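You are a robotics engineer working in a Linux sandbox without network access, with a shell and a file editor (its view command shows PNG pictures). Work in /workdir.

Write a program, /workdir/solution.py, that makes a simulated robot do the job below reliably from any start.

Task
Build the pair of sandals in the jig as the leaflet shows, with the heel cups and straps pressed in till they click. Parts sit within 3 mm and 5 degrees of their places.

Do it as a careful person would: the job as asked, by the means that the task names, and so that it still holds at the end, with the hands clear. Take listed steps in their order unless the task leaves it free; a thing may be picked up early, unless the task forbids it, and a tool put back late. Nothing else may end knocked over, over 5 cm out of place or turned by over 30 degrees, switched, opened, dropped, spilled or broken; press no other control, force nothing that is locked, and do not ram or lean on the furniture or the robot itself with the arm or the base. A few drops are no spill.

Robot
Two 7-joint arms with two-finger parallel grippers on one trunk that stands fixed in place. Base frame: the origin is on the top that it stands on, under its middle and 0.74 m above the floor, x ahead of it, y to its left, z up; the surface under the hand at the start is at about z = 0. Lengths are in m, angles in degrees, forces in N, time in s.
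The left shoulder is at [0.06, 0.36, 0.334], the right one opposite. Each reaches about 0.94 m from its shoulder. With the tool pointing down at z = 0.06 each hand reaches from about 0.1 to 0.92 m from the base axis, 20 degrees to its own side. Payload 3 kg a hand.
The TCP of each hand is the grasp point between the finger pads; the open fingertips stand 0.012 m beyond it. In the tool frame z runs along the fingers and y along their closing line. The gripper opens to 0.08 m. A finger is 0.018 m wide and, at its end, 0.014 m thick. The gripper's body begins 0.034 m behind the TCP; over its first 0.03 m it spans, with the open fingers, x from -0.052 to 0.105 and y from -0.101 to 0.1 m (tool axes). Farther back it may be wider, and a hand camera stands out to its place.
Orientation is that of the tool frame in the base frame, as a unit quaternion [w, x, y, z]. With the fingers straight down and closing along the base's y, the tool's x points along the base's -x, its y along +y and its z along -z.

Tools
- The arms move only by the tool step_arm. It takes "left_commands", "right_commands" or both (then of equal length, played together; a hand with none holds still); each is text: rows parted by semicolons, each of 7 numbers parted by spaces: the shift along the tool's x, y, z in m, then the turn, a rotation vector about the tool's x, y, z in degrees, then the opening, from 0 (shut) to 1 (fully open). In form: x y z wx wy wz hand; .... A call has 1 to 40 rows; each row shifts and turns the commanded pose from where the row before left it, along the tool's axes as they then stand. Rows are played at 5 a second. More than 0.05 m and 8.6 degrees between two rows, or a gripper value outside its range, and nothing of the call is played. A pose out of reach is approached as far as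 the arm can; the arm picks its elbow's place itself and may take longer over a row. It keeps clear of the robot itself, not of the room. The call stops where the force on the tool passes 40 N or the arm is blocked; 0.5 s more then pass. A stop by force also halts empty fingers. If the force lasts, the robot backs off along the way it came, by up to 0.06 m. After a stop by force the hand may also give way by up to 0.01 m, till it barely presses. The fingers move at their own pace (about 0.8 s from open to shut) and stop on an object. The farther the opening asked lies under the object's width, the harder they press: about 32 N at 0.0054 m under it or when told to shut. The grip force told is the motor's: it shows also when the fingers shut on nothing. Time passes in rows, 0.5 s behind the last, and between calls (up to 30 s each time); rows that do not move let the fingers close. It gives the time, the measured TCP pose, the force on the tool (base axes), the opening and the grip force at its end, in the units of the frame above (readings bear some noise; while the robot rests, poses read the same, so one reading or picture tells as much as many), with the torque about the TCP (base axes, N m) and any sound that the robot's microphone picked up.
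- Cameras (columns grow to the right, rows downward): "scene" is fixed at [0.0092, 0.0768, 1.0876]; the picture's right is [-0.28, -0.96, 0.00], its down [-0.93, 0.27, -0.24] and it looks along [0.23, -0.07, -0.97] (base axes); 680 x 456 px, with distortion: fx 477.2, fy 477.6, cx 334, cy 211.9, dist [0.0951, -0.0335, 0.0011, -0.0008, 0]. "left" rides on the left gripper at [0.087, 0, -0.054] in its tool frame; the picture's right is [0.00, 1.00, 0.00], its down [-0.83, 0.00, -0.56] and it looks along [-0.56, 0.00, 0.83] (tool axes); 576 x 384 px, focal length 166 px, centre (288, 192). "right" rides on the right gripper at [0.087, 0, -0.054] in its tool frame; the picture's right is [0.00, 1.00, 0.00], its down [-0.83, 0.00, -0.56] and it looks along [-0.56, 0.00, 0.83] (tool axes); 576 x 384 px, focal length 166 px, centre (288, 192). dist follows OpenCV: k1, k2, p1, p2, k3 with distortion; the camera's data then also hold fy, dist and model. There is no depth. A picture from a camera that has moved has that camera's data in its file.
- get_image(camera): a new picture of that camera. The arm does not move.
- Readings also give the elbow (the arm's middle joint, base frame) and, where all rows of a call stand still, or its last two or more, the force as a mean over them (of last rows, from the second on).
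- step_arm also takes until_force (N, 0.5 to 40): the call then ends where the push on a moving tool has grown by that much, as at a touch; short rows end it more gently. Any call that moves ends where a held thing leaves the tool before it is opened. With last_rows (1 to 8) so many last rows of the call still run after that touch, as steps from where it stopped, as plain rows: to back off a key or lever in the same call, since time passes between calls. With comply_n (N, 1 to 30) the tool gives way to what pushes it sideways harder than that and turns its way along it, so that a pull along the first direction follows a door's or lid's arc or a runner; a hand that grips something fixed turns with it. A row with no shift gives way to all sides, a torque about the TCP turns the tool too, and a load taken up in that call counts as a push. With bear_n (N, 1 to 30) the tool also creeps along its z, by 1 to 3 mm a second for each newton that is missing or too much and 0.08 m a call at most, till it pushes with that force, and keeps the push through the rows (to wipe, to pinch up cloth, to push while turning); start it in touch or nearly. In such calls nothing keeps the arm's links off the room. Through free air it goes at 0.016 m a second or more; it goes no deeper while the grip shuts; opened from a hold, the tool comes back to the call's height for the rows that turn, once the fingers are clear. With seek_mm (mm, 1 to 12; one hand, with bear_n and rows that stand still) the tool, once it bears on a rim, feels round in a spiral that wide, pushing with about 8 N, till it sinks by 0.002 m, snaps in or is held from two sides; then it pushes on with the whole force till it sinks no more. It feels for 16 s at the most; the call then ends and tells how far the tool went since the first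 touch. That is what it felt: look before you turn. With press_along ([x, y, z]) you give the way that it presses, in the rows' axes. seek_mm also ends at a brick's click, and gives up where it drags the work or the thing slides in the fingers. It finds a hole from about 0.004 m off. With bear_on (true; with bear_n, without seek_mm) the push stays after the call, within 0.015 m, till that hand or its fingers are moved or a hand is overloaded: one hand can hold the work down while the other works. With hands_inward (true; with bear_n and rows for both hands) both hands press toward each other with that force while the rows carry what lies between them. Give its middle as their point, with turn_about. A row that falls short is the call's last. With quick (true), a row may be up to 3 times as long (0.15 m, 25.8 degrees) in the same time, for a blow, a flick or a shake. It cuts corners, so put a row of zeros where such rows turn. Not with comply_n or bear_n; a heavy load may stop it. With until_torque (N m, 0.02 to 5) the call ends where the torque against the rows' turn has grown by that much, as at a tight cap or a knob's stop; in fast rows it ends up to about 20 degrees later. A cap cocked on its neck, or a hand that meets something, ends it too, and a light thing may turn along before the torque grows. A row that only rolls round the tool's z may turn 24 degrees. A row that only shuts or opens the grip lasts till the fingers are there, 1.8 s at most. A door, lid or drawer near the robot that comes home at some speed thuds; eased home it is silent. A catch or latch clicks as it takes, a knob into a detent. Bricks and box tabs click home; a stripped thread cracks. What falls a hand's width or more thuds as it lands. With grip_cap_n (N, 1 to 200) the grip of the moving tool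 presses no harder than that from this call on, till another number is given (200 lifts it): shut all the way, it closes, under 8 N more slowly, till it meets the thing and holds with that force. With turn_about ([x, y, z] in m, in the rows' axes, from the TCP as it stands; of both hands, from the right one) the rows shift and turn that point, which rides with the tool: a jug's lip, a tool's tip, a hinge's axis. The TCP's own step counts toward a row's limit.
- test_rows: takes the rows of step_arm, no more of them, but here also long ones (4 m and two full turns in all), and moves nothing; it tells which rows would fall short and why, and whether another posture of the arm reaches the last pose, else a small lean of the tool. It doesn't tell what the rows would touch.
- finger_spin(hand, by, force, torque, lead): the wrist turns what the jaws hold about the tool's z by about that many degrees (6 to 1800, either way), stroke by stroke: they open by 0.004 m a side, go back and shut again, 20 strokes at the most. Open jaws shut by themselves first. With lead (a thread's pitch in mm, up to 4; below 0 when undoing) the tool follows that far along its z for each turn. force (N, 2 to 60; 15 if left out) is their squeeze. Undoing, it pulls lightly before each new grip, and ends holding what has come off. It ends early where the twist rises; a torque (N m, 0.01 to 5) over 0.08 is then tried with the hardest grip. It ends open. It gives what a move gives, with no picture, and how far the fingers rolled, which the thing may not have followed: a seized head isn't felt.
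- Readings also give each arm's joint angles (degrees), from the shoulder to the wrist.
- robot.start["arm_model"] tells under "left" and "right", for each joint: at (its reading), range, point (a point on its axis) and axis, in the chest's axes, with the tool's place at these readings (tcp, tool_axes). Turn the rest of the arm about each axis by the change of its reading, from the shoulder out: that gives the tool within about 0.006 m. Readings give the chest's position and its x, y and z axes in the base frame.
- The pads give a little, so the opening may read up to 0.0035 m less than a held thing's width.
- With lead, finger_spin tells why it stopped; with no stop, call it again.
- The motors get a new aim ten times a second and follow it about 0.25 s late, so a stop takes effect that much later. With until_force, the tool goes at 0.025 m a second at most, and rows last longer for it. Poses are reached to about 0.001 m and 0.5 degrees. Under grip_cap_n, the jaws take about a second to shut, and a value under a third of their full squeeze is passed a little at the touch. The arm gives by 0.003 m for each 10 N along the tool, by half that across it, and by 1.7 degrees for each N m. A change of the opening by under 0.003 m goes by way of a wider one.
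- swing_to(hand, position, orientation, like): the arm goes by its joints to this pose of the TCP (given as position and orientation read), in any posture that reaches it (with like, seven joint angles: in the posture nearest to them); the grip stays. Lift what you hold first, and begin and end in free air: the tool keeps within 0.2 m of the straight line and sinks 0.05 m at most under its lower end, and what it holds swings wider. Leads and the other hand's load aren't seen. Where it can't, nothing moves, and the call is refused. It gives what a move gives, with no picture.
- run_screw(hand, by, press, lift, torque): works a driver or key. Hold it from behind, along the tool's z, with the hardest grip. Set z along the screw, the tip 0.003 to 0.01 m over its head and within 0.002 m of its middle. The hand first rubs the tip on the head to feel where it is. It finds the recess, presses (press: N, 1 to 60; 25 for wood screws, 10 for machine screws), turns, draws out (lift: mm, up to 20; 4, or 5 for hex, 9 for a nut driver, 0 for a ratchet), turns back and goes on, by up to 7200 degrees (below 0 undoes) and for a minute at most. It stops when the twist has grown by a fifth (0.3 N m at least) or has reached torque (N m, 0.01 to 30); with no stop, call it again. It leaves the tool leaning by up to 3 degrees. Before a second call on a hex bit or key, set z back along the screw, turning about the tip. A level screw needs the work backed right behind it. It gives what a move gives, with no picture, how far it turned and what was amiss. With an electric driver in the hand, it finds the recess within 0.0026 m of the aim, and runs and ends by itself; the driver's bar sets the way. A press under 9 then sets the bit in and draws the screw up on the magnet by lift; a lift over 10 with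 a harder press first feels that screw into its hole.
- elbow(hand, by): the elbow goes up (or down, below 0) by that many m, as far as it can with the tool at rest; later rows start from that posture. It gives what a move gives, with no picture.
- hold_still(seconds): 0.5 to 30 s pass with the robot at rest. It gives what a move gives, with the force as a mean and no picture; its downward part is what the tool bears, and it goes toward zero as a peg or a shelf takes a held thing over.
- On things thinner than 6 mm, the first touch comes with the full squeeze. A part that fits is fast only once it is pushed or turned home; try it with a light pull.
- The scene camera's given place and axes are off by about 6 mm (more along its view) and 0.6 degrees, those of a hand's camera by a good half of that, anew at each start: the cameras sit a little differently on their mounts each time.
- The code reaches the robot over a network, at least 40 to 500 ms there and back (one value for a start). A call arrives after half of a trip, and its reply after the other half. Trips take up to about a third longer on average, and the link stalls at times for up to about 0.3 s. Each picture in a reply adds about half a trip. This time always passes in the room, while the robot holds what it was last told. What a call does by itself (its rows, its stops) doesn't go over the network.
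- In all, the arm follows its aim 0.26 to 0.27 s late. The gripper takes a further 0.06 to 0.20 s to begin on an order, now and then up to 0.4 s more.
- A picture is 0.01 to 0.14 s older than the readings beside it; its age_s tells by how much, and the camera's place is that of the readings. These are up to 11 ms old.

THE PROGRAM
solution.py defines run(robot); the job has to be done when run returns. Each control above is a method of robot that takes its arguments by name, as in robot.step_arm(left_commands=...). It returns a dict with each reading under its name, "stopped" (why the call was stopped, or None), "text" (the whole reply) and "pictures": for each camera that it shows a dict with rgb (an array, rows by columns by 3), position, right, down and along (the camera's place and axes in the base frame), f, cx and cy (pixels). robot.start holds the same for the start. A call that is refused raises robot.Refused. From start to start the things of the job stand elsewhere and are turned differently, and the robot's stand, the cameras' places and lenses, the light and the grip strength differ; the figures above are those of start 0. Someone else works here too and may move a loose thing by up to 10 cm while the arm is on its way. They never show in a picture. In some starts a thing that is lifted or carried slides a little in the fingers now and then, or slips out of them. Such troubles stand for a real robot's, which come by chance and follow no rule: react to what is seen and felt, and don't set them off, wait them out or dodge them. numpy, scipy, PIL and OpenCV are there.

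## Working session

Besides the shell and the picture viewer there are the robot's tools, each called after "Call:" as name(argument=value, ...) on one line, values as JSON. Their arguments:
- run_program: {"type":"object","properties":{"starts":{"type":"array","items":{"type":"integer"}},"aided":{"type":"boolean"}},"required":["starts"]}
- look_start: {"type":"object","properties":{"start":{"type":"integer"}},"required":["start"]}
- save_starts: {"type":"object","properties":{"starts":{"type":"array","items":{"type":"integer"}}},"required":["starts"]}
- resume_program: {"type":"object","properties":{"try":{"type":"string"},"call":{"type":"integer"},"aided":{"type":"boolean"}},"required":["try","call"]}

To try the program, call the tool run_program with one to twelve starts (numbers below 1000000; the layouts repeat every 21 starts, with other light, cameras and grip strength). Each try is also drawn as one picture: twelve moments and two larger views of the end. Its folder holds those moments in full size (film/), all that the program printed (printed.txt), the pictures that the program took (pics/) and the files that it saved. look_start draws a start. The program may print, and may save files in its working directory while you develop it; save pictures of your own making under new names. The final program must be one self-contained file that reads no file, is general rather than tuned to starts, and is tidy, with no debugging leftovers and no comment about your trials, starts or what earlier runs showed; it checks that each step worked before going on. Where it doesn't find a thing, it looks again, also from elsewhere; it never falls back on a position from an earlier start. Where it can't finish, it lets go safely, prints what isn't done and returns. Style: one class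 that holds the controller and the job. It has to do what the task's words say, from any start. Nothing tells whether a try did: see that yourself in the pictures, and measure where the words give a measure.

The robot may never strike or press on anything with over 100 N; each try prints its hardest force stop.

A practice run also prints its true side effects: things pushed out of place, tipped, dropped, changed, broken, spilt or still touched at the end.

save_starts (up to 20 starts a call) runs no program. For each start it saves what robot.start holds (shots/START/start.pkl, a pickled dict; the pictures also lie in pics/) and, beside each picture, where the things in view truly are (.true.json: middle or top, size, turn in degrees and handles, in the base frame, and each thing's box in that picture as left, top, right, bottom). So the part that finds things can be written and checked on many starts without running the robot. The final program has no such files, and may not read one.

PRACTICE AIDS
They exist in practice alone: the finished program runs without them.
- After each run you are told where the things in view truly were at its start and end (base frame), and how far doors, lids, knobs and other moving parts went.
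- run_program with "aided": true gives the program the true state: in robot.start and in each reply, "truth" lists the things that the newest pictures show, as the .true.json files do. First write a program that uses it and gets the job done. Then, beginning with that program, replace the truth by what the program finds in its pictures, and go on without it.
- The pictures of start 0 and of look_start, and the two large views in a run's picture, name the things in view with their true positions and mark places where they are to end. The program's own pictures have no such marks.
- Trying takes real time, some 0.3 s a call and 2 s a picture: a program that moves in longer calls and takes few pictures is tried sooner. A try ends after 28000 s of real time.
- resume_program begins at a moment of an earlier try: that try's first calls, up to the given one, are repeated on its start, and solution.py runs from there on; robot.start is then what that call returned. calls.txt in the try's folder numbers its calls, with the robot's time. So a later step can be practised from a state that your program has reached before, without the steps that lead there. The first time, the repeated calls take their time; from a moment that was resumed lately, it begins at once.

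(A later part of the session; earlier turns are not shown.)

Call:
run_program(starts=[1,2,3,5,7,8,10,11,12,14,15,16], aided=true)

```text
start 1: the program ran to its end; ended at 159 s after 57 calls; force stops 0; side effects: none; picture: runs/031_start1/film.png
truly, at the start (base frame, m): left sandal outsole middle [0.412, 0.365, 0.02], turned 0.0 degrees; left sandal midsole middle [0.412, 0.17, 0.022], turned 0.0 degrees; left sandal footbed middle [0.412, 0.268, 0.02], turned 0.0 degrees; heel cushion middle [0.252, 0.145, 0.021], turned -90.0 degrees; right sandal outsole middle [0.412, -0.385, 0.02], turned 0.0 degrees; right sandal midsole middle [0.412, -0.19, 0.022], turned 0.0 degrees; right sandal footbed middle [0.412, -0.288, 0.02], turned 0.0 degrees; heel cushion middle [0.252, -0.165, 0.021], turned -90.0 degrees; heel cup middle [0.184, 0.213, 0.025], turned -31.0 degrees; instep strap middle [0.198, 0.008, 0.016], turned 0.0 degrees; toe strap middle [0.255, 0.473, 0.023], turned -15.0 degrees; heel cup middle [0.209, -0.477, 0.025], turned -113.0 degrees; instep strap middle [0.181, -0.099, 0.01], turned -92.0 degrees; toe strap middle [0.191, -0.347, 0.023], turned 175.0 degrees; sandal leaflet middle [0.639, -0.002, 0.133], turned -91.0 degrees; sandal jig middle [0.367, -0.01, 0.03], turned -90.0 degrees
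truly, at the end (base frame, m): left sandal outsole middle [0.412, 0.365, 0.02], turned 0.0 degrees; left sandal midsole middle [0.412, 0.17, 0.022], turned 0.0 degrees; left sandal footbed middle [0.412, 0.268, 0.02], turned 0.0 degrees; heel cushion middle [0.252, 0.145, 0.021], turned -90.0 degrees; right sandal outsole middle [0.412, -0.385, 0.02], turned 0.0 degrees; right sandal midsole middle [0.412, -0.19, 0.022], turned 0.0 degrees; right sandal footbed middle [0.412, -0.288, 0.02], turned 0.0 degrees; heel cushion middle [0.252, -0.165, 0.021], turned -90.0 degrees; heel cup middle [0.184, 0.213, 0.025], turned -31.0 degrees; instep strap middle [0.198, 0.008, 0.016], turned 0.0 degrees; toe strap middle [0.255, 0.473, 0.023], turned -15.0 degrees; heel cup middle [0.209, -0.477, 0.025], turned -113.0 degrees; instep strap middle [0.181, -0.099, 0.01], turned -92.0 degrees; toe strap middle [0.191, -0.347, 0.023], turned 175.0 degrees; sandal board middle [0.367, -0.01, 0.015], turned -90.0 degrees; sandal jig middle [0.367, -0.01, 0.03], turned -90.0 degrees
   14 c3  jig 0.6187 [ 0.3836 -0.0191  0.0008 -0.0001 -0.0001  0.011 ]
   26 c7  jig 0.9103 [ 0.3621 -0.0107 -0.0039  0.0006 -0.     -0.0043]
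  121 c52  calibrated [0.9197 0.8017 0.8254 0.8782 0.8485 0.9253 0.8994 0.8942 0.8243 0.7321 0.7793 0.     0.5294 0.     0.8559 0.8173 0.761  0.     0.6614 0.8763] [ 0.3674 -0.0102 -0.0006  0.0002  0.0005 -0.0009] [ 0.0042  0.0015 -0.0044 -0.0068  0.0012 -0.0021] [ 0.0014 -0.0025 -0.005   0.003  -0.0032  0.0025]
  121 c52 f001 fit left outsole 0.7162 doubt 0.2701 moved 551.6 [ 45.  375.8  14.9  -0.   -0.   -0. ]
  121 c52 f002 fit right outsole 0.9083 doubt 0.2505 moved 565.4 [  45.4 -376.1   16.6    0.     0.     0. ]
  121 c52 f003 fit left midsole 0.8356 doubt 0.4308 moved 447.2 [ 45.4 181.   17.5  -0.    0.    0. ]
  121 c52 f004 fit right midsole 0.9358 doubt 0.2059 moved 454.9 [  45.2 -180.9   16.9    0.    -0.     0. ]
  121 c52 f005 fit left footbed 0.8077 doubt 0.2104 moved 492.2 [ 44.7 278.3  16.5  -0.   -0.   -0.1]
  121 c52 f006 fit right footbed 0.9114 doubt 0.2269 moved 503.7 [  45.2 -278.4   16.8    0.    -0.     0. ]
  121 c52 f007 fit left cushion 0.7948 doubt 3.305 moved 292.2 [-114.7  155.5   16.9    0.    -0.     3. ]
  121 c52 f008 fit right cushion 0.7933 doubt 3.539 moved 302 [-115.1 -155.1   16.8   -0.7    0.1   -1.9]
  121 c52 f009 fit left instep strap 0.7623 doubt 0.4321 moved 237 [-176.     9.1   15.2  -41.5   72.5   33.4]
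  121 c52 f010 fit right instep strap 0.7075 doubt 0.6739 moved 233.6 [-186.6 -100.7   10.   -70.5  -66.   -72. ]
  121 c52 f011 fit left toe strap 0.8047 doubt 0.6389 moved 399 [-176.  -337.2   17.8    0.1   -0.7   -4.9]
  121 c52 f012 fit right toe strap 0.7447 doubt 0.6723 moved 543.3 [-113.2  483.6   16.3   -1.8   -0.9  -14.3]
  121 c52 f013 fit left heel cup 0.8133 doubt 0.4262 moved 293.3 [-183.7  222.9   17.5   -0.2    1.7  -31.3]
  121 c52 f014 fit right heel cup 0.8426 doubt 0.6792 moved 565.7 [-158.1 -468.4   17.3    0.1    0.3 -112.7]
  158 c57 f015 fit left toe strap 0.8269 doubt 0.7095 moved 0.7493 [-175.8 -337.2   18.1   -0.2    0.1   -5. ]
==== left outsole from call 57
real 694 s, cpu 109 s

start 2: the program ran to its end; ended at 166 s after 72 calls; force stops 0; side effects: none; picture: runs/031_start2/film.png
truly, at the start (base frame, m): left sandal outsole middle [0.412, 0.365, 0.02], turned 0.0 degrees; left sandal midsole middle [0.412, 0.17, 0.022], turned 0.0 degrees; left sandal footbed middle [0.412, 0.268, 0.02], turned 0.0 degrees; heel cushion middle [0.252, 0.145, 0.021], turned -90.0 degrees; right sandal outsole middle [0.412, -0.386, 0.02], turned 0.0 degrees; right sandal midsole middle [0.412, -0.191, 0.022], turned 0.0 degrees; right sandal footbed middle [0.412, -0.288, 0.02], turned 0.0 degrees; heel cushion middle [0.252, -0.165, 0.021], turned -90.0 degrees; heel cup middle [0.212, 0.458, 0.025], turned -114.0 degrees; instep strap middle [0.328, 0.498, 0.01], turned 51.0 degrees; toe strap middle [0.178, 0.378, 0.01], turned -10.0 degrees; heel cup middle [0.163, -0.126, 0.025], turned 102.0 degrees; instep strap middle [0.179, -0.223, 0.01], turned -68.0 degrees; toe strap middle [0.189, -0.413, 0.013], turned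 180.0 degrees; sandal leaflet middle [0.643, -0.016, 0.133], turned -91.0 degrees
truly, at the end (base frame, m): left sandal outsole middle [0.412, 0.365, 0.02], turned 0.0 degrees; left sandal midsole middle [0.412, 0.17, 0.022], turned 0.0 degrees; left sandal footbed middle [0.412, 0.268, 0.02], turned 0.0 degrees; heel cushion middle [0.252, 0.145, 0.021], turned -90.0 degrees; right sandal outsole middle [0.412, -0.386, 0.02], turned 0.0 degrees; right sandal midsole middle [0.412, -0.191, 0.022], turned 0.0 degrees; right sandal footbed middle [0.412, -0.288, 0.02], turned 0.0 degrees; heel cushion middle [0.252, -0.165, 0.021], turned -90.0 degrees; heel cup middle [0.212, 0.458, 0.025], turned -114.0 degrees; instep strap middle [0.328, 0.498, 0.01], turned 51.0 degrees; toe strap middle [0.178, 0.378, 0.01], turned -10.0 degrees; instep strap middle [0.179, -0.223, 0.01], turned -68.0 degrees; toe strap middle [0.189, -0.413, 0.013], turned 180.0 degrees; sandal jig middle [0.367, -0.01, 0.03], turned -90.0 degrees; sandal board middle [0.367, -0.01, 0.015], turned -90.0 degrees; sandal leaflet middle [0.643, -0.016, 0.133], turned -91.0 degrees
.9303 [ 0.3657 -0.0075  0.0026 -0.0005  0.0002 -0.    ]
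   95 c47  calibrated [0.9123 0.8183 0.8925 0.8254 0.8329 0.8958 0.821  0.8862 0.9172 0.793  0.6848 0.8553 0.7723 0.7678 0.9147 0.8776 0.4482 0.     0.6528 0.8199] [ 0.3676 -0.0099 -0.0003  0.0013 -0.001  -0.0012] [ 0.0009  0.0014  0.0036 -0.0011  0.0028  0.0043] [ 0.005   0.0009  0.0047 -0.0066  0.0048 -0.0011]
   95 c47 f001 fit left outsole 0.788 doubt 0.3267 moved 552.4 [ 45.5 375.2  15.6   0.    0.   -0.3]
   95 c47 f002 fit right outsole 0.8926 doubt 0.2757 moved 565.3 [  45.7 -375.8   16.7    0.     0.     0.1]
   95 c47 f003 fit left midsole 0.8662 doubt 0.2791 moved 447.1 [ 45.  180.8  16.6  -0.   -0.   -0.1]
   95 c47 f004 fit right midsole 0.9199 doubt 0.1655 moved 454.9 [  45.4 -180.6   17.1    0.    -0.     0. ]
   95 c47 f005 fit left footbed 0.8481 doubt 0.2634 moved 492.7 [ 45.  278.1  15.8  -0.   -0.   -0.1]
   95 c47 f006 fit right footbed 0.9144 doubt 0.1941 moved 503.6 [  45.5 -278.2   17.2    0.    -0.     0.1]
   95 c47 f007 fit left cushion 0.8068 doubt 3.285 moved 301.9 [-115.  -154.9   16.8    0.2    0.1   -2.9]
   95 c47 f008 fit right cushion 0.7699 doubt 4.431 moved 291.8 [-115.4  155.2   16.4    1.    -0.5   -0.8]
   95 c47 f009 fit left instep strap 0.7539 doubt 0.4056 moved 640.5 [-45.9 499.7   8.7 -95.7 -46.  -97. ]
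   95 c47 f010 fit right instep strap 0.7844 doubt 0.3493 moved 327.3 [-197.1 -206.5    9.8   29.5   86.2  -29.6]
   95 c47 f011 fit left toe strap 0.4738 doubt 1.282 moved 433.7 [-195.   388.8   21.6 -152.7    8.2  -89.3]
   95 c47 f012 fit left toe strap 0.2661 doubt 1.171 moved 462.5 [-178.6 -389.7   39.5  107.4   73.9   69.8]
   95 c47 f013 fit left toe strap 0.5047 doubt 1.201 moved 471.6 [-187.6 -401.    21.8  137.5  -17.3  108. ]
   95 c47 f014 fit right toe strap 0.4738 doubt 1.282 moved 433.7 [-195.   388.8   21.6 -152.7    8.2  -89.3]
   95 c47 f015 fit left heel cup 0.834 doubt 0.8867 moved 237.7 [-204.6 -115.5   18.    -0.5    0.4  102.5]
   95 c47 f016 fit right heel cup 0.8038 doubt 0.5257 moved 539.4 [-155.8  467.2   17.    -0.6    1.3 -114.7]
  131 c51 f017 fit left toe strap 0.4292 doubt 1.019 moved 7.325 [-186.5 -401.5   18.4   12.7   93.2   -8. ]
  131 c51 f018 fit left toe strap 0.6003 doubt 0.5053 moved 19.44 [-182.1 -402.2   12.7  103.5  -17.9  134.5]
UNKNOWN right toe strap
  166 c72 f019 fit right toe strap 0.3842 doubt 0.9415 moved 430.8 [-194.8  388.9   22.8   16.6  112.9    2.9]
==== left outsole from call 72
real 764 s, cpu 129 s

start 3: the program ran to its end; ended at 153 s after 58 calls; force stops 0; side effects: none; picture: runs/031_start3/film.png
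truly, at the start (base frame, m): left sandal outsole middle [0.412, 0.265, 0.02], turned 0.0 degrees; left sandal midsole middle [0.412, 0.07, 0.022], turned 0.0 degrees; left sandal footbed middle [0.412, 0.168, 0.02], turned 0.0 degrees; heel cushion middle [0.252, 0.045, 0.021], turned -90.0 degrees; right sandal outsole middle [0.412, -0.485, 0.02], turned 0.0 degrees; right sandal midsole middle [0.412, -0.29, 0.022], turned 0.0 degrees; right sandal footbed middle [0.412, -0.388, 0.02], turned 0.0 degrees; heel cushion middle [0.252, -0.265, 0.021], turned -90.0 degrees; heel cup middle [0.167, -0.132, 0.025], turned -92.0 degrees; instep strap middle [0.174, -0.032, 0.01], turned 102.0 degrees; toe strap middle [0.199, 0.341, 0.023], turned 157.0 degrees; heel cup middle [0.197, -0.573, 0.025], turned -69.0 degrees; instep strap middle [0.132, -0.176, 0.01], turned -7.0 degrees; toe strap middle [0.147, -0.451, 0.023], turned 121.0 degrees; sandal leaflet middle [0.637, -0.11, 0.133], turned -90.0 degrees; sandal jig middle [0.367, -0.11, 0.03], turned -90.0 degrees
truly, at the end (base frame, m): left sandal outsole middle [0.412, 0.265, 0.02], turned 0.0 degrees; left sandal midsole middle [0.412, 0.07, 0.022], turned 0.0 degrees; left sandal footbed middle [0.412, 0.168, 0.02], turned 0.0 degrees; heel cushion middle [0.252, 0.045, 0.021], turned -90.0 degrees; right sandal outsole middle [0.412, -0.485, 0.02], turned 0.0 degrees; right sandal midsole middle [0.412, -0.29, 0.022], turned 0.0 degrees; right sandal footbed middle [0.412, -0.388, 0.02], turned 0.0 degrees; heel cushion middle [0.252, -0.265, 0.021], turned -90.0 degrees; heel cup middle [0.167, -0.132, 0.025], turned -92.0 degrees; instep strap middle [0.174, -0.032, 0.01], turned 102.0 degrees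; toe strap middle [0.199, 0.341, 0.023], turned 157.0 degrees; heel cup middle [0.197, -0.573, 0.025], turned -69.0 degrees; instep strap middle [0.132, -0.176, 0.01], turned -7.0 degrees; toe strap middle [0.147, -0.451, 0.023], turned 121.0 degrees; white sock tub middle [0.267, 0.582, 0.023], turned -90.0 degrees; wooden linen tray middle [0.077, 0.582, 0.023], turned -90.0 degrees
   14 c3  jig 0.8349 [ 0.3635 -0.1165  0.0007 -0.0001 -0.0002 -0.002 ]
   28 c9  jig 0.9147 [ 0.3643 -0.1084  0.0036  0.001  -0.0001 -0.0019]
  106 c49  calibrated [0.9183 0.8093 0.8792 0.9205 0.8043 0.9085 0.9091 0.8672 0.8109 0.7855 0.2895 0.     0.     0.873  0.8483 0.8419 0.5327 0.9062 0.8183 0.8803] [ 0.3673 -0.109  -0.0006  0.0011 -0.0001  0.0003] [ 0.0034 -0.0014  0.0036 -0.0074  0.0012 -0.0009] [ 0.004   0.0014 -0.0003 -0.0035  0.0001 -0.0039]
  106 c49 f001 fit left outsole 0.869 doubt 0.3003 moved 491.6 [ 45.3 375.8  16.6  -0.    0.   -0.1]
  106 c49 f002 fit right outsole 0.8826 doubt 0.2384 moved 637.6 [  45.5 -376.2   16.6    0.     0.     0.1]
  106 c49 f003 fit left midsole 0.9552 doubt 0.2903 moved 419.1 [ 45.1 181.1  17.1  -0.   -0.   -0.1]
  106 c49 f004 fit right midsole 0.9122 doubt 0.181 moved 504.7 [  45.5 -180.7   16.8    0.    -0.     0. ]
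  106 c49 f005 fit left footbed 0.8886 doubt 0.2196 moved 446 [ 45.  278.4  16.6  -0.   -0.   -0.1]
  106 c49 f006 fit right footbed 0.9166 doubt 0.2103 moved 566.4 [  45.4 -278.4   16.9    0.     0.     0.1]
  106 c49 f007 fit left cushion 0.8145 doubt 3.543 moved 257.3 [-114.8  155.4   16.6   -0.1    0.1   -1.5]
  106 c49 f008 fit right cushion 0.7896 doubt 3.511 moved 366.2 [-114.7 -155.    16.6    0.9    0.7    0.1]
  106 c49 f009 fit left instep strap 0.7773 doubt 0.3871 moved 260.1 [-225.4  -71.6    9.1 -108.    30.9  110. ]
  106 c49 f010 fit right instep strap 0.8333 doubt 0.515 moved 212.3 [-195.4   89.8    9.9   77.3  -63.7   77.1]
  106 c49 f011 fit left toe strap 0.7453 doubt 1.009 moved 504.2 [-220.7 -340.9   17.3   -0.8    0.2  -59.1]
  106 c49 f012 fit right toe strap 0.8131 doubt 0.9215 moved 404.3 [-168.6  451.3   17.8    0.7   -0.5  157. ]
  106 c49 f013 fit left heel cup 0.7706 doubt 0.43 moved 245.6 [-200.2  -22.5   17.5   -0.3    0.9  -92. ]
  106 c49 f014 fit right heel cup 0.8326 doubt 0.7574 moved 640.6 [-169.9 -464.7   17.5    0.1   -0.2  -68.8]
  144 c53 f015 fit left toe strap 0.7693 doubt 0.8181 moved 2.814 [-219.9 -341.8   19.4   -0.1    0.5  -59.3]
  153 c58 f016 fit right toe strap 0.855 doubt 0.8845 moved 1.19 [-168.   450.8   17.5    0.3   -0.7  -23. ]
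==== left outsole from call 58
real 679 s, cpu 106 s

start 5: the program ran to its end; ended at 120 s after 49 calls; force stops 0; side effects: none; picture: runs/031_start5/film.png
truly, at the start (base frame, m): left sandal outsole middle [0.412, 0.465, 0.02], turned 0.0 degrees; left sandal midsole middle [0.412, 0.27, 0.022], turned 0.0 degrees; left sandal footbed middle [0.412, 0.368, 0.02], turned 0.0 degrees; heel cushion middle [0.252, 0.245, 0.021], turned -90.0 degrees; right sandal outsole middle [0.412, -0.285, 0.02], turned 0.0 degrees; right sandal midsole middle [0.412, -0.09, 0.022], turned 0.0 degrees; right sandal footbed middle [0.412, -0.188, 0.02], turned 0.0 degrees; heel cushion middle [0.252, -0.065, 0.021], turned -90.0 degrees; heel cup middle [0.184, 0.092, 0.025], turned 62.0 degrees; instep strap middle [0.306, 0.534, 0.015], turned 116.0 degrees; heel cup middle [0.315, -0.395, 0.025], turned -159.0 degrees; instep strap middle [0.132, -0.135, 0.01], turned -30.0 degrees; toe strap middle [0.195, -0.019, 0.016], turned 0.0 degrees; sandal leaflet middle [0.64, 0.068, 0.133], turned -91.0 degrees; sandal jig middle [0.367, 0.09, 0.03], turned -90.0 degrees; sandal board middle [0.367, 0.09, 0.015], turned -90.0 degrees
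truly, at the end (base frame, m): left sandal outsole middle [0.412, 0.465, 0.02], turned 0.0 degrees; left sandal midsole middle [0.412, 0.27, 0.022], turned 0.0 degrees; left sandal footbed middle [0.412, 0.368, 0.02], turned 0.0 degrees; heel cushion middle [0.252, 0.245, 0.021], turned -90.0 degrees; right sandal outsole middle [0.412, -0.285, 0.02], turned 0.0 degrees; right sandal midsole middle [0.412, -0.09, 0.022], turned 0.0 degrees; right sandal footbed middle [0.412, -0.188, 0.02], turned 0.0 degrees; heel cushion middle [0.252, -0.065, 0.021], turned -90.0 degrees; heel cup middle [0.184, 0.092, 0.025], turned 62.0 degrees; instep strap middle [0.306, 0.534, 0.015], turned 116.0 degrees; toe strap middle [0.169, 0.495, 0.01], turned -155.0 degrees; heel cup middle [0.315, -0.395, 0.025], turned -159.0 degrees; instep strap middle [0.132, -0.135, 0.01], turned -30.0 degrees; toe strap middle [0.195, -0.019, 0.016], turned 0.0 degrees; sandal jig middle [0.367, 0.09, 0.03], turned -90.0 degrees; sandal board middle [0.367, 0.09, 0.015], turned -90.0 degrees
   15 c3  jig 0.8486 [ 0.3717  0.1011  0.0007  0.     -0.0002  0.0091]
   26 c7  jig 0.9193 [ 0.372   0.0955  0.0057  0.0003 -0.0007  0.0081]
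  119 c49  calibrated [0.9101 0.7656 0.8448 0.8542 0.8202 0.951  0.8114 0.8697 0.7347 0.795  0.7709 0.5946 0.6828 0.     0.8928 0.905  0.7522 0.     0.6833 0.9058] [ 0.367   0.0904 -0.0004 -0.0001  0.0002 -0.0002] [-0.0036  0.0006  0.008   0.002  -0.0065  0.0048] [-0.002  -0.0016 -0.0005  0.0001  0.0087 -0.0021]
  119 c49 f001 fit left outsole 0.6102 doubt 0.3907 moved 624.1 [ 45.4 376.   16.3   0.    0.    0.9]
  119 c49 f002 fit right outsole 0.8608 doubt 0.2595 moved 501.9 [  45.4 -376.    15.9    0.     0.     0.1]
  119 c49 f003 fit left midsole 0.8484 doubt 0.4206 moved 493.5 [ 44.9 180.8  17.8  -0.    0.    0. ]
  119 c49 f004 fit right midsole 0.9235 doubt 0.2736 moved 422.5 [  45.4 -180.7   16.5    0.    -0.    -0. ]
  119 c49 f005 fit left footbed 0.8017 doubt 0.232 moved 553 [ 44.8 278.3  16.7  -0.   -0.    0. ]
  119 c49 f006 fit right footbed 0.8993 doubt 0.2009 moved 453.4 [  45.4 -278.1   16.4    0.     0.     0. ]
  119 c49 f007 fit left cushion 0.7977 doubt 3.206 moved 352.6 [-114.9  155.5   16.7   -0.1   -0.     2.5]
  119 c49 f008 fit right cushion 0.7695 doubt 3.314 moved 260.9 [-114.7 -154.7   16.6   -0.     0.     2.2]
  119 c49 f009 fit left instep strap 0.6332 doubt 0.6062 moved 657.7 [ -69.2  436.3   15.   -98.6  -54.5 -103.2]
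  119 c49 f010 fit right instep strap 0.8029 doubt 0.5459 moved 230.1 [-224.9 -230.2    9.3  -22.9  -86.8  -23.3]
  119 c49 f011 fit left toe strap 0.7865 doubt 0.3887 moved 235 [-168.1 -106.3   16.3   26.1  -97.6   32.6]
  119 c49 f012 fit right toe strap 0.587 doubt 0.629 moved 543.9 [-194.4  400.9    8.8  -90.4   48.2   95.2]
  119 c49 f013 fit left heel cup 0.8689 doubt 0.478 moved 547.6 [ -52.4 -485.3   17.1    0.3   -0.1 -159.3]
  119 c49 f014 fit right heel cup 0.8302 doubt 0.4424 moved 230.5 [-182.9    3.    18.    -0.1    0.6   62.2]
==== left outsole from call 49
real 682 s, cpu 111 s

start 7: the program ran to its end; ended at 113 s after 48 calls; force stops 0; side effects: none; picture: runs/031_start7/film.png
truly, at the start (base frame, m): left sandal outsole middle [0.412, 0.315, 0.02], turned 0.0 degrees; left sandal midsole middle [0.412, 0.12, 0.022], turned 0.0 degrees; left sandal footbed middle [0.412, 0.218, 0.02], turned 0.0 degrees; heel cushion middle [0.252, 0.095, 0.021], turned -90.0 degrees; right sandal outsole middle [0.412, -0.435, 0.02], turned 0.0 degrees; right sandal midsole middle [0.412, -0.24, 0.022], turned 0.0 degrees; right sandal footbed middle [0.412, -0.338, 0.02], turned 0.0 degrees; heel cushion middle [0.252, -0.215, 0.021], turned -90.0 degrees; heel cup middle [0.162, 0.07, 0.025], turned 133.0 degrees; instep strap middle [0.172, 0.202, 0.01], turned -32.0 degrees; toe strap middle [0.221, 0.402, 0.015], turned -129.0 degrees; heel cup middle [0.465, -0.517, 0.025], turned 12.0 degrees; instep strap middle [0.147, -0.139, 0.01], turned -51.0 degrees; sandal leaflet middle [0.643, -0.078, 0.133], turned -90.0 degrees; sandal jig middle [0.367, -0.06, 0.03], turned -90.0 degrees
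truly, at the end (base frame, m): left sandal outsole middle [0.412, 0.315, 0.02], turned 0.0 degrees; left sandal midsole middle [0.412, 0.12, 0.022], turned 0.0 degrees; left sandal footbed middle [0.412, 0.218, 0.02], turned 0.0 degrees; heel cushion middle [0.252, 0.095, 0.021], turned -90.0 degrees; right sandal outsole middle [0.412, -0.435, 0.02], turned 0.0 degrees; right sandal midsole middle [0.412, -0.24, 0.022], turned 0.0 degrees; right sandal footbed middle [0.412, -0.338, 0.02], turned 0.0 degrees; heel cushion middle [0.252, -0.215, 0.021], turned -90.0 degrees; heel cup middle [0.162, 0.07, 0.025], turned 133.0 degrees; instep strap middle [0.172, 0.202, 0.01], turned -32.0 degrees; toe strap middle [0.221, 0.402, 0.015], turned -129.0 degrees; heel cup middle [0.465, -0.517, 0.025], turned 12.0 degrees; instep strap middle [0.147, -0.139, 0.01], turned -51.0 degrees; sandal leaflet middle [0.643, -0.078, 0.133], turned -90.0 degrees; sandal jig middle [0.367, -0.06, 0.03], turned -90.0 degrees; sandal board middle [0.367, -0.06, 0.015], turned -90.0 degrees
   14 c3  jig 0.8193 [ 0.3759 -0.0552  0.0005  0.     -0.0002  0.0054]
   27 c7  jig 0.9104 [ 0.366  -0.0636  0.001  -0.0006  0.0003  0.0011]
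  112 c48  calibrated [0.9172 0.7998 0.8115 0.8371 0.8056 0.919  0.9179 0.8396 0.787  0.7792 0.8229 0.7804 0.741  0.8884 0.9095 0.8842 0.8392 0.     0.6356 0.8412] [ 0.367  -0.0598 -0.0002  0.0002  0.0004 -0.0008] [ 0.0018 -0.0025 -0.0003  0.0041  0.0021  0.0022] [ 0.0023 -0.0024  0.0066  0.0017  0.0045 -0.0039]
  112 c48 f001 fit left outsole 0.9066 doubt 0.2436 moved 520 [ 45.3 376.   16.   -0.    0.    0. ]
  112 c48 f002 fit right outsole 0.8702 doubt 0.2354 moved 600 [  45.6 -375.7   16.4    0.     0.     0. ]
  112 c48 f003 fit left midsole 0.9559 doubt 0.2837 moved 430.1 [ 45.2 180.9  16.8  -0.   -0.   -0. ]
  112 c48 f004 fit right midsole 0.9387 doubt 0.1788 moved 477.5 [  45.4 -180.5   17.    -0.    -0.     0. ]
  112 c48 f005 fit left footbed 0.9317 doubt 0.221 moved 467 [ 45.2 278.3  16.5  -0.   -0.   -0. ]
  112 c48 f006 fit right footbed 0.9043 doubt 0.1921 moved 533.3 [  45.5 -278.    17.     0.     0.     0. ]
  112 c48 f007 fit left cushion 0.8393 doubt 3.415 moved 270 [-114.9  154.8   16.     0.    -0.    -1.5]
  112 c48 f008 fit right cushion 0.8182 doubt 2.944 moved 331.6 [-114.7 -154.8   16.9    0.2   -0.1   -1. ]
  112 c48 f009 fit left instep strap 0.7695 doubt 0.8411 moved 295.2 [-206.1  262.1   10.    -1.9   89.3    1.9]
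  112 c48 f010 fit right instep strap 0.3742 doubt 1.607 moved 235.3 [-200.2  -61.6   37.9   75.6 -116.3  -48.2]
  112 c48 f011 fit right instep strap 0.7754 doubt 0.855 moved 251.8 [-212.7  -87.9   10.3  -95.2   45.4   98. ]
  112 c48 f012 fit left toe strap 0.6635 doubt 0.7081 moved 472.8 [-150.1  463.6   15.2  118.1   -9.1  109.3]
  112 c48 f013 fit right toe strap 0.7538 doubt 0.7355 moved 531.2 [-183.6 -417.1   10.9   42.4  -84.9   41.7]
  112 c48 f014 fit left heel cup 0.8664 doubt 0.4711 moved 215.7 [-205.7  130.1   17.4   -0.2    1.   133. ]
  112 c48 f015 fit right heel cup 0.8559 doubt 0.5074 moved 699.6 [  99.2 -456.2   17.9   -0.2    0.4   11.4]
==== left outsole from call 48
real 663 s, cpu 105 s

start 8: the program ran to its end; ended at 148 s after 55 calls; force stops 0; side effects: none; picture: runs/031_start8/film.png
truly, at the start (base frame, m): left sandal outsole middle [0.412, 0.365, 0.02], turned 0.0 degrees; left sandal midsole middle [0.412, 0.17, 0.022], turned 0.0 degrees; left sandal footbed middle [0.412, 0.268, 0.02], turned 0.0 degrees; heel cushion middle [0.252, 0.145, 0.021], turned -90.0 degrees; right sandal outsole middle [0.412, -0.385, 0.02], turned 0.0 degrees; right sandal midsole middle [0.412, -0.19, 0.022], turned 0.0 degrees; right sandal footbed middle [0.412, -0.288, 0.02], turned 0.0 degrees; heel cushion middle [0.252, -0.165, 0.021], turned -90.0 degrees; heel cup middle [0.169, -0.01, 0.025], turned -167.0 degrees; instep strap middle [0.174, 0.193, 0.01], turned -74.0 degrees; toe strap middle [0.243, 0.427, 0.023], turned 93.0 degrees; heel cup middle [0.188, -0.289, 0.025], turned 19.0 degrees; instep strap middle [0.189, -0.147, 0.03], turned -130.0 degrees; toe strap middle [0.242, -0.484, 0.023], turned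 118.0 degrees; sandal leaflet middle [0.637, -0.01, 0.133], turned -90.0 degrees; sandal jig middle [0.367, -0.01, 0.03], turned -90.0 degrees
truly, at the end (base frame, m): left sandal outsole middle [0.412, 0.365, 0.02], turned 0.0 degrees; left sandal midsole middle [0.412, 0.17, 0.022], turned 0.0 degrees; left sandal footbed middle [0.412, 0.268, 0.02], turned 0.0 degrees; heel cushion middle [0.252, 0.145, 0.021], turned -90.0 degrees; right sandal outsole middle [0.412, -0.385, 0.02], turned 0.0 degrees; right sandal midsole middle [0.412, -0.19, 0.022], turned 0.0 degrees; right sandal footbed middle [0.412, -0.288, 0.02], turned 0.0 degrees; heel cushion middle [0.252, -0.165, 0.021], turned -90.0 degrees; heel cup middle [0.169, -0.01, 0.025], turned -167.0 degrees; instep strap middle [0.174, 0.193, 0.01], turned -74.0 degrees; toe strap middle [0.243, 0.427, 0.023], turned 93.0 degrees; heel cup middle [0.188, -0.289, 0.025], turned 19.0 degrees; instep strap middle [0.189, -0.147, 0.03], turned -130.0 degrees; toe strap middle [0.242, -0.484, 0.023], turned 118.0 degrees; sandal board middle [0.367, -0.01, 0.015], turned -90.0 degrees; sandal jig middle [0.367, -0.01, 0.03], turned -90.0 degrees
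   15 c3  jig 0.8289 [ 0.3563 -0.0031 -0.0002  0.0001  0.      0.004 ]
   26 c7  jig 0.9234 [ 0.3716 -0.0135  0.0039  0.0001 -0.0005  0.0087]
  112 c51  calibrated [0.8984 0.9131 0.8998 0.8668 0.879  0.936  0.8247 0.8778 0.8301 0.7962 0.8587 0.351  0.4831 0.     0.9027 0.8787 0.8629 0.     0.8599 0.8736] [ 0.367  -0.0102 -0.0006  0.0006  0.0006 -0.0005] [-0.0011 -0.0055  0.0029  0.0053 -0.0063  0.0059] [-0.0007  0.0002  0.0062 -0.0072 -0.0001  0.0025]
  112 c51 f001 fit left outsole 0.8206 doubt 0.2296 moved 551.3 [ 45.2 375.6  16.5  -0.   -0.   -0. ]
  112 c51 f002 fit right outsole 0.8051 doubt 0.2385 moved 564.9 [  44.9 -376.1   16.1    0.     0.     0. ]
  112 c51 f003 fit left midsole 0.9409 doubt 0.2111 moved 446.3 [ 45.  180.6  16.9  -0.   -0.   -0. ]
  112 c51 f004 fit right midsole 0.8654 doubt 0.3111 moved 454.4 [  44.9 -181.    16.9    0.    -0.     0.1]
  112 c51 f005 fit left footbed 0.9054 doubt 0.1924 moved 491.8 [ 44.9 278.   16.5   0.   -0.   -0. ]
  112 c51 f006 fit right footbed 0.8666 doubt 0.2351 moved 503.3 [  45.  -278.6   17.     0.     0.     0. ]
  112 c51 f007 fit left cushion 0.7417 doubt 3.368 moved 291 [-115.3  155.1   16.8    0.    -0.     1.8]
  112 c51 f008 fit right cushion 0.7885 doubt 3.46 moved 302.2 [-114.9 -155.2   16.8   -1.5   -1.5   -1.5]
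  112 c51 f009 fit left instep strap 0.7789 doubt 0.3202 moved 278 [-202.5  209.8   10.2  108.   -32.9  108.3]
  112 c51 f010 fit right instep strap 0.7972 doubt 0.4776 moved 259.7 [-177.2 -136.4   18.4    1.1   -1.6   49.9]
  112 c51 f011 fit left toe strap 0.6862 doubt 0.8205 moved 575.5 [-124.9 -474.1   18.1   -0.4   -0.3  117.7]
  112 c51 f012 fit right toe strap 0.7463 doubt 0.6979 moved 517.1 [-124.3  436.8   17.9   -0.4    0.2   92.8]
  112 c51 f013 fit left heel cup 0.8485 doubt 0.3302 moved 352.5 [-178.1 -278.8   17.9    0.4    0.1   19.1]
  112 c51 f014 fit right heel cup 0.8463 doubt 0.5112 moved 209.6 [-198.8   -0.4   17.8    0.4   -0.2 -166.7]
  148 c55 f015 fit left heel cup 0.8469 doubt 0.5245 moved 0.7609 [-178.1 -279.1   17.9   -0.6    0.1   19.6]
==== left outsole from call 55
real 681 s, cpu 111 s

start 10: the program ran to its end; ended at 144 s after 58 calls; force stops 0; side effects: none; picture: runs/031_start10/film.png
truly, at the start (base frame, m): left sandal outsole middle [0.412, 0.265, 0.02], turned 0.0 degrees; left sandal midsole middle [0.412, 0.07, 0.022], turned 0.0 degrees; left sandal footbed middle [0.412, 0.168, 0.02], turned 0.0 degrees; heel cushion middle [0.252, 0.045, 0.021], turned -90.0 degrees; right sandal outsole middle [0.412, -0.486, 0.02], turned 0.0 degrees; right sandal midsole middle [0.412, -0.291, 0.022], turned 0.0 degrees; right sandal footbed middle [0.412, -0.388, 0.02], turned 0.0 degrees; heel cushion middle [0.252, -0.265, 0.021], turned -90.0 degrees; heel cup middle [0.175, 0.179, 0.025], turned -90.0 degrees; instep strap middle [0.167, 0.037, 0.01], turned -15.0 degrees; toe strap middle [0.176, 0.285, 0.01], turned -85.0 degrees; heel cup middle [0.153, -0.095, 0.025], turned -85.0 degrees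; instep strap middle [0.253, -0.591, 0.01], turned 121.0 degrees; toe strap middle [0.166, -0.483, 0.023], turned -52.0 degrees; sandal leaflet middle [0.637, -0.11, 0.133], turned -90.0 degrees; sandal jig middle [0.367, -0.11, 0.03], turned -90.0 degrees
truly, at the end (base frame, m): left sandal outsole middle [0.412, 0.265, 0.02], turned 0.0 degrees; left sandal midsole middle [0.412, 0.07, 0.022], turned 0.0 degrees; left sandal footbed middle [0.412, 0.168, 0.02], turned 0.0 degrees; heel cushion middle [0.252, 0.045, 0.021], turned -90.0 degrees; right sandal outsole middle [0.412, -0.486, 0.02], turned 0.0 degrees; right sandal midsole middle [0.412, -0.291, 0.022], turned 0.0 degrees; right sandal footbed middle [0.412, -0.388, 0.02], turned 0.0 degrees; heel cushion middle [0.252, -0.265, 0.021], turned -90.0 degrees; heel cup middle [0.175, 0.179, 0.025], turned -90.0 degrees; instep strap middle [0.167, 0.037, 0.01], turned -15.0 degrees; toe strap middle [0.176, 0.285, 0.01], turned -85.0 degrees; heel cup middle [0.153, -0.095, 0.025], turned -85.0 degrees; instep strap middle [0.253, -0.591, 0.01], turned 121.0 degrees; toe strap middle [0.166, -0.483, 0.023], turned -52.0 degrees; sandal board middle [0.367, -0.11, 0.015], turned -90.0 degrees; sandal jig middle [0.367, -0.11, 0.03], turned -90.0 degrees
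   14 c3  jig 0.8481 [ 0.384  -0.1155  0.0001  0.     -0.     -0.0115]
   27 c8  jig 0.917 [ 0.3679 -0.1139 -0.0013  0.0009  0.      0.0048]
  105 c52  calibrated [0.9279 0.8272 0.8168 0.7973 0.8939 0.893  0.9109 0.8823 0.79   0.784  0.4766 0.8523 0.7592 0.9086 0.921  0.808  0.6368 0.8836 0.8776 0.9016] [ 0.3669 -0.1102 -0.0008  0.0002  0.0009 -0.0002] [-0.     -0.0042 -0.0023 -0.0036 -0.0018  0.0058] [ 0.0012 -0.0029  0.0073 -0.0013 -0.0043 -0.0082]
  105 c52 f001 fit left outsole 0.8132 doubt 0.2426 moved 490.6 [ 45.1 375.7  16.2   0.    0.   -0.1]
  105 c52 f002 fit right outsole 0.8618 doubt 0.2281 moved 637.2 [  44.8 -375.8   16.6    0.     0.     0.1]
  105 c52 f003 fit left midsole 0.9392 doubt 0.3794 moved 418.2 [ 44.9 180.8  17.   -0.   -0.   -0. ]
  105 c52 f004 fit right midsole 0.9375 doubt 0.1585 moved 504.3 [  44.7 -180.7   17.     0.    -0.    -0. ]
  105 c52 f005 fit left footbed 0.9168 doubt 0.2042 moved 445.1 [ 44.9 278.   16.6  -0.   -0.   -0.1]
  105 c52 f006 fit right footbed 0.91 doubt 0.1887 moved 566.1 [  44.7 -278.2   16.9    0.    -0.    -0. ]
  105 c52 f007 fit left cushion 0.7566 doubt 3.501 moved 256.5 [-114.9  155.1   16.3    0.3   -0.3   -0.9]
  105 c52 f008 fit right cushion 0.8135 doubt 3.384 moved 365.9 [-115.3 -155.    16.7    0.    -0.1   -0.8]
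  105 c52 f009 fit left instep strap 0.7552 doubt 0.545 moved 205.6 [-189.5  144.     9.4 -118.2   16.   119.8]
  105 c52 f010 fit right instep strap 0.8357 doubt 0.869 moved 685.6 [-120.1 -471.8   10.    46.8   81.3  -46.2]
  105 c52 f011 fit left toe strap 0.728 doubt 1.017 moved 537.3 [-201.6 -372.7   17.8   -0.3   -0.2  -52.2]
  105 c52 f012 fit right toe strap 0.5535 doubt 0.5533 moved 374.8 [-190.5  399.9    9.4   63.5  -72.5   63.5]
  105 c52 f013 fit left heel cup 0.8403 doubt 0.5149 moved 211 [-214.5   14.4   18.     0.     1.3  -85. ]
  105 c52 f014 fit right heel cup 0.7941 doubt 0.531 moved 279.1 [-192.1  288.4   17.9    0.     0.6  -90.7]
  144 c58 f015 fit right toe strap 0.5563 doubt 0.7496 moved 1.029 [-190.4  399.8    9.9   63.2  -73.4   63.7]
==== left outsole from call 58
real 699 s, cpu 109 s

start 11: the program ran to its end; ended at 152 s after 60 calls; force stops 0; side effects: none; picture: runs/031_start11/film.png
truly, at the start (base frame, m): left sandal outsole middle [0.412, 0.465, 0.02], turned 0.0 degrees; left sandal midsole middle [0.412, 0.27, 0.022], turned 0.0 degrees; left sandal footbed middle [0.412, 0.368, 0.02], turned 0.0 degrees; heel cushion middle [0.252, 0.245, 0.021], turned -90.0 degrees; right sandal outsole middle [0.412, -0.285, 0.02], turned 0.0 degrees; right sandal midsole middle [0.412, -0.09, 0.022], turned 0.0 degrees; right sandal footbed middle [0.412, -0.188, 0.02], turned 0.0 degrees; heel cushion middle [0.252, -0.065, 0.021], turned -90.0 degrees; heel cup middle [0.184, 0.415, 0.025], turned 166.0 degrees; instep strap middle [0.182, 0.113, 0.01], turned 14.0 degrees; toe strap middle [0.225, 0.565, 0.023], turned 67.0 degrees; heel cup middle [0.174, -0.076, 0.025], turned 12.0 degrees; instep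 strap middle [0.155, -0.241, 0.01], turned 144.0 degrees; toe strap middle [0.138, -0.166, 0.01], turned 175.0 degrees; sandal leaflet middle [0.646, 0.099, 0.133], turned -89.0 degrees; sandal jig middle [0.367, 0.09, 0.03], turned -90.0 degrees
truly, at the end (base frame, m): left sandal outsole middle [0.412, 0.465, 0.02], turned 0.0 degrees; left sandal midsole middle [0.412, 0.27, 0.022], turned 0.0 degrees; left sandal footbed middle [0.412, 0.368, 0.02], turned 0.0 degrees; heel cushion middle [0.252, 0.245, 0.021], turned -90.0 degrees; right sandal outsole middle [0.412, -0.285, 0.02], turned 0.0 degrees; right sandal midsole middle [0.412, -0.09, 0.022], turned 0.0 degrees; right sandal footbed middle [0.412, -0.188, 0.02], turned 0.0 degrees; heel cushion middle [0.252, -0.065, 0.021], turned -90.0 degrees; heel cup middle [0.184, 0.415, 0.025], turned 166.0 degrees; instep strap middle [0.182, 0.113, 0.01], turned 14.0 degrees; toe strap middle [0.225, 0.565, 0.023], turned 67.0 degrees; heel cup middle [0.174, -0.076, 0.025], turned 12.0 degrees; instep strap middle [0.155, -0.241, 0.01], turned 144.0 degrees; toe strap middle [0.138, -0.166, 0.01], turned 175.0 degrees; sandal board middle [0.367, 0.09, 0.015], turned -90.0 degrees; sandal jig middle [0.367, 0.09, 0.03], turned -90.0 degrees
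   14 c3  jig 0.9202 [ 0.3524  0.076  -0.0008 -0.0001  0.0002 -0.0106]
   24 c7  jig 0.8875 [ 0.3664  0.0903 -0.0073 -0.001   0.0009 -0.0018]
  103 c49  calibrated [0.8913 0.7856 0.8738 0.6765 0.8193 0.744  0.8458 0.8789 0.7034 0.8356 0.9178 0.     0.     0.     0.8949 0.2994 0.     0.     0.     0.881 ] [ 0.3668  0.0897 -0.001  -0.0009  0.0007 -0.0004] [-0.0025  0.0031 -0.0051  0.0005  0.0058  0.    ] [ 0.0011  0.0006 -0.0012 -0.0082 -0.0001 -0.0018]
  103 c49 f001 fit left outsole 0.7916 doubt 0.3103 moved 621.3 [ 44.3 375.7  16.4  -0.   -0.   -0. ]
  103 c49 f002 fit right outsole 0.9055 doubt 0.2275 moved 501.5 [  45.  -375.5   15.9    0.    -0.     0.1]
  103 c49 f003 fit left midsole 0.9256 doubt 0.3922 moved 493.1 [ 45.  180.9  17.3  -0.   -0.    0.1]
  103 c49 f004 fit right midsole 0.6836 doubt 0.2778 moved 421.7 [  44.7 -180.2   16.7    0.    -0.    -0. ]
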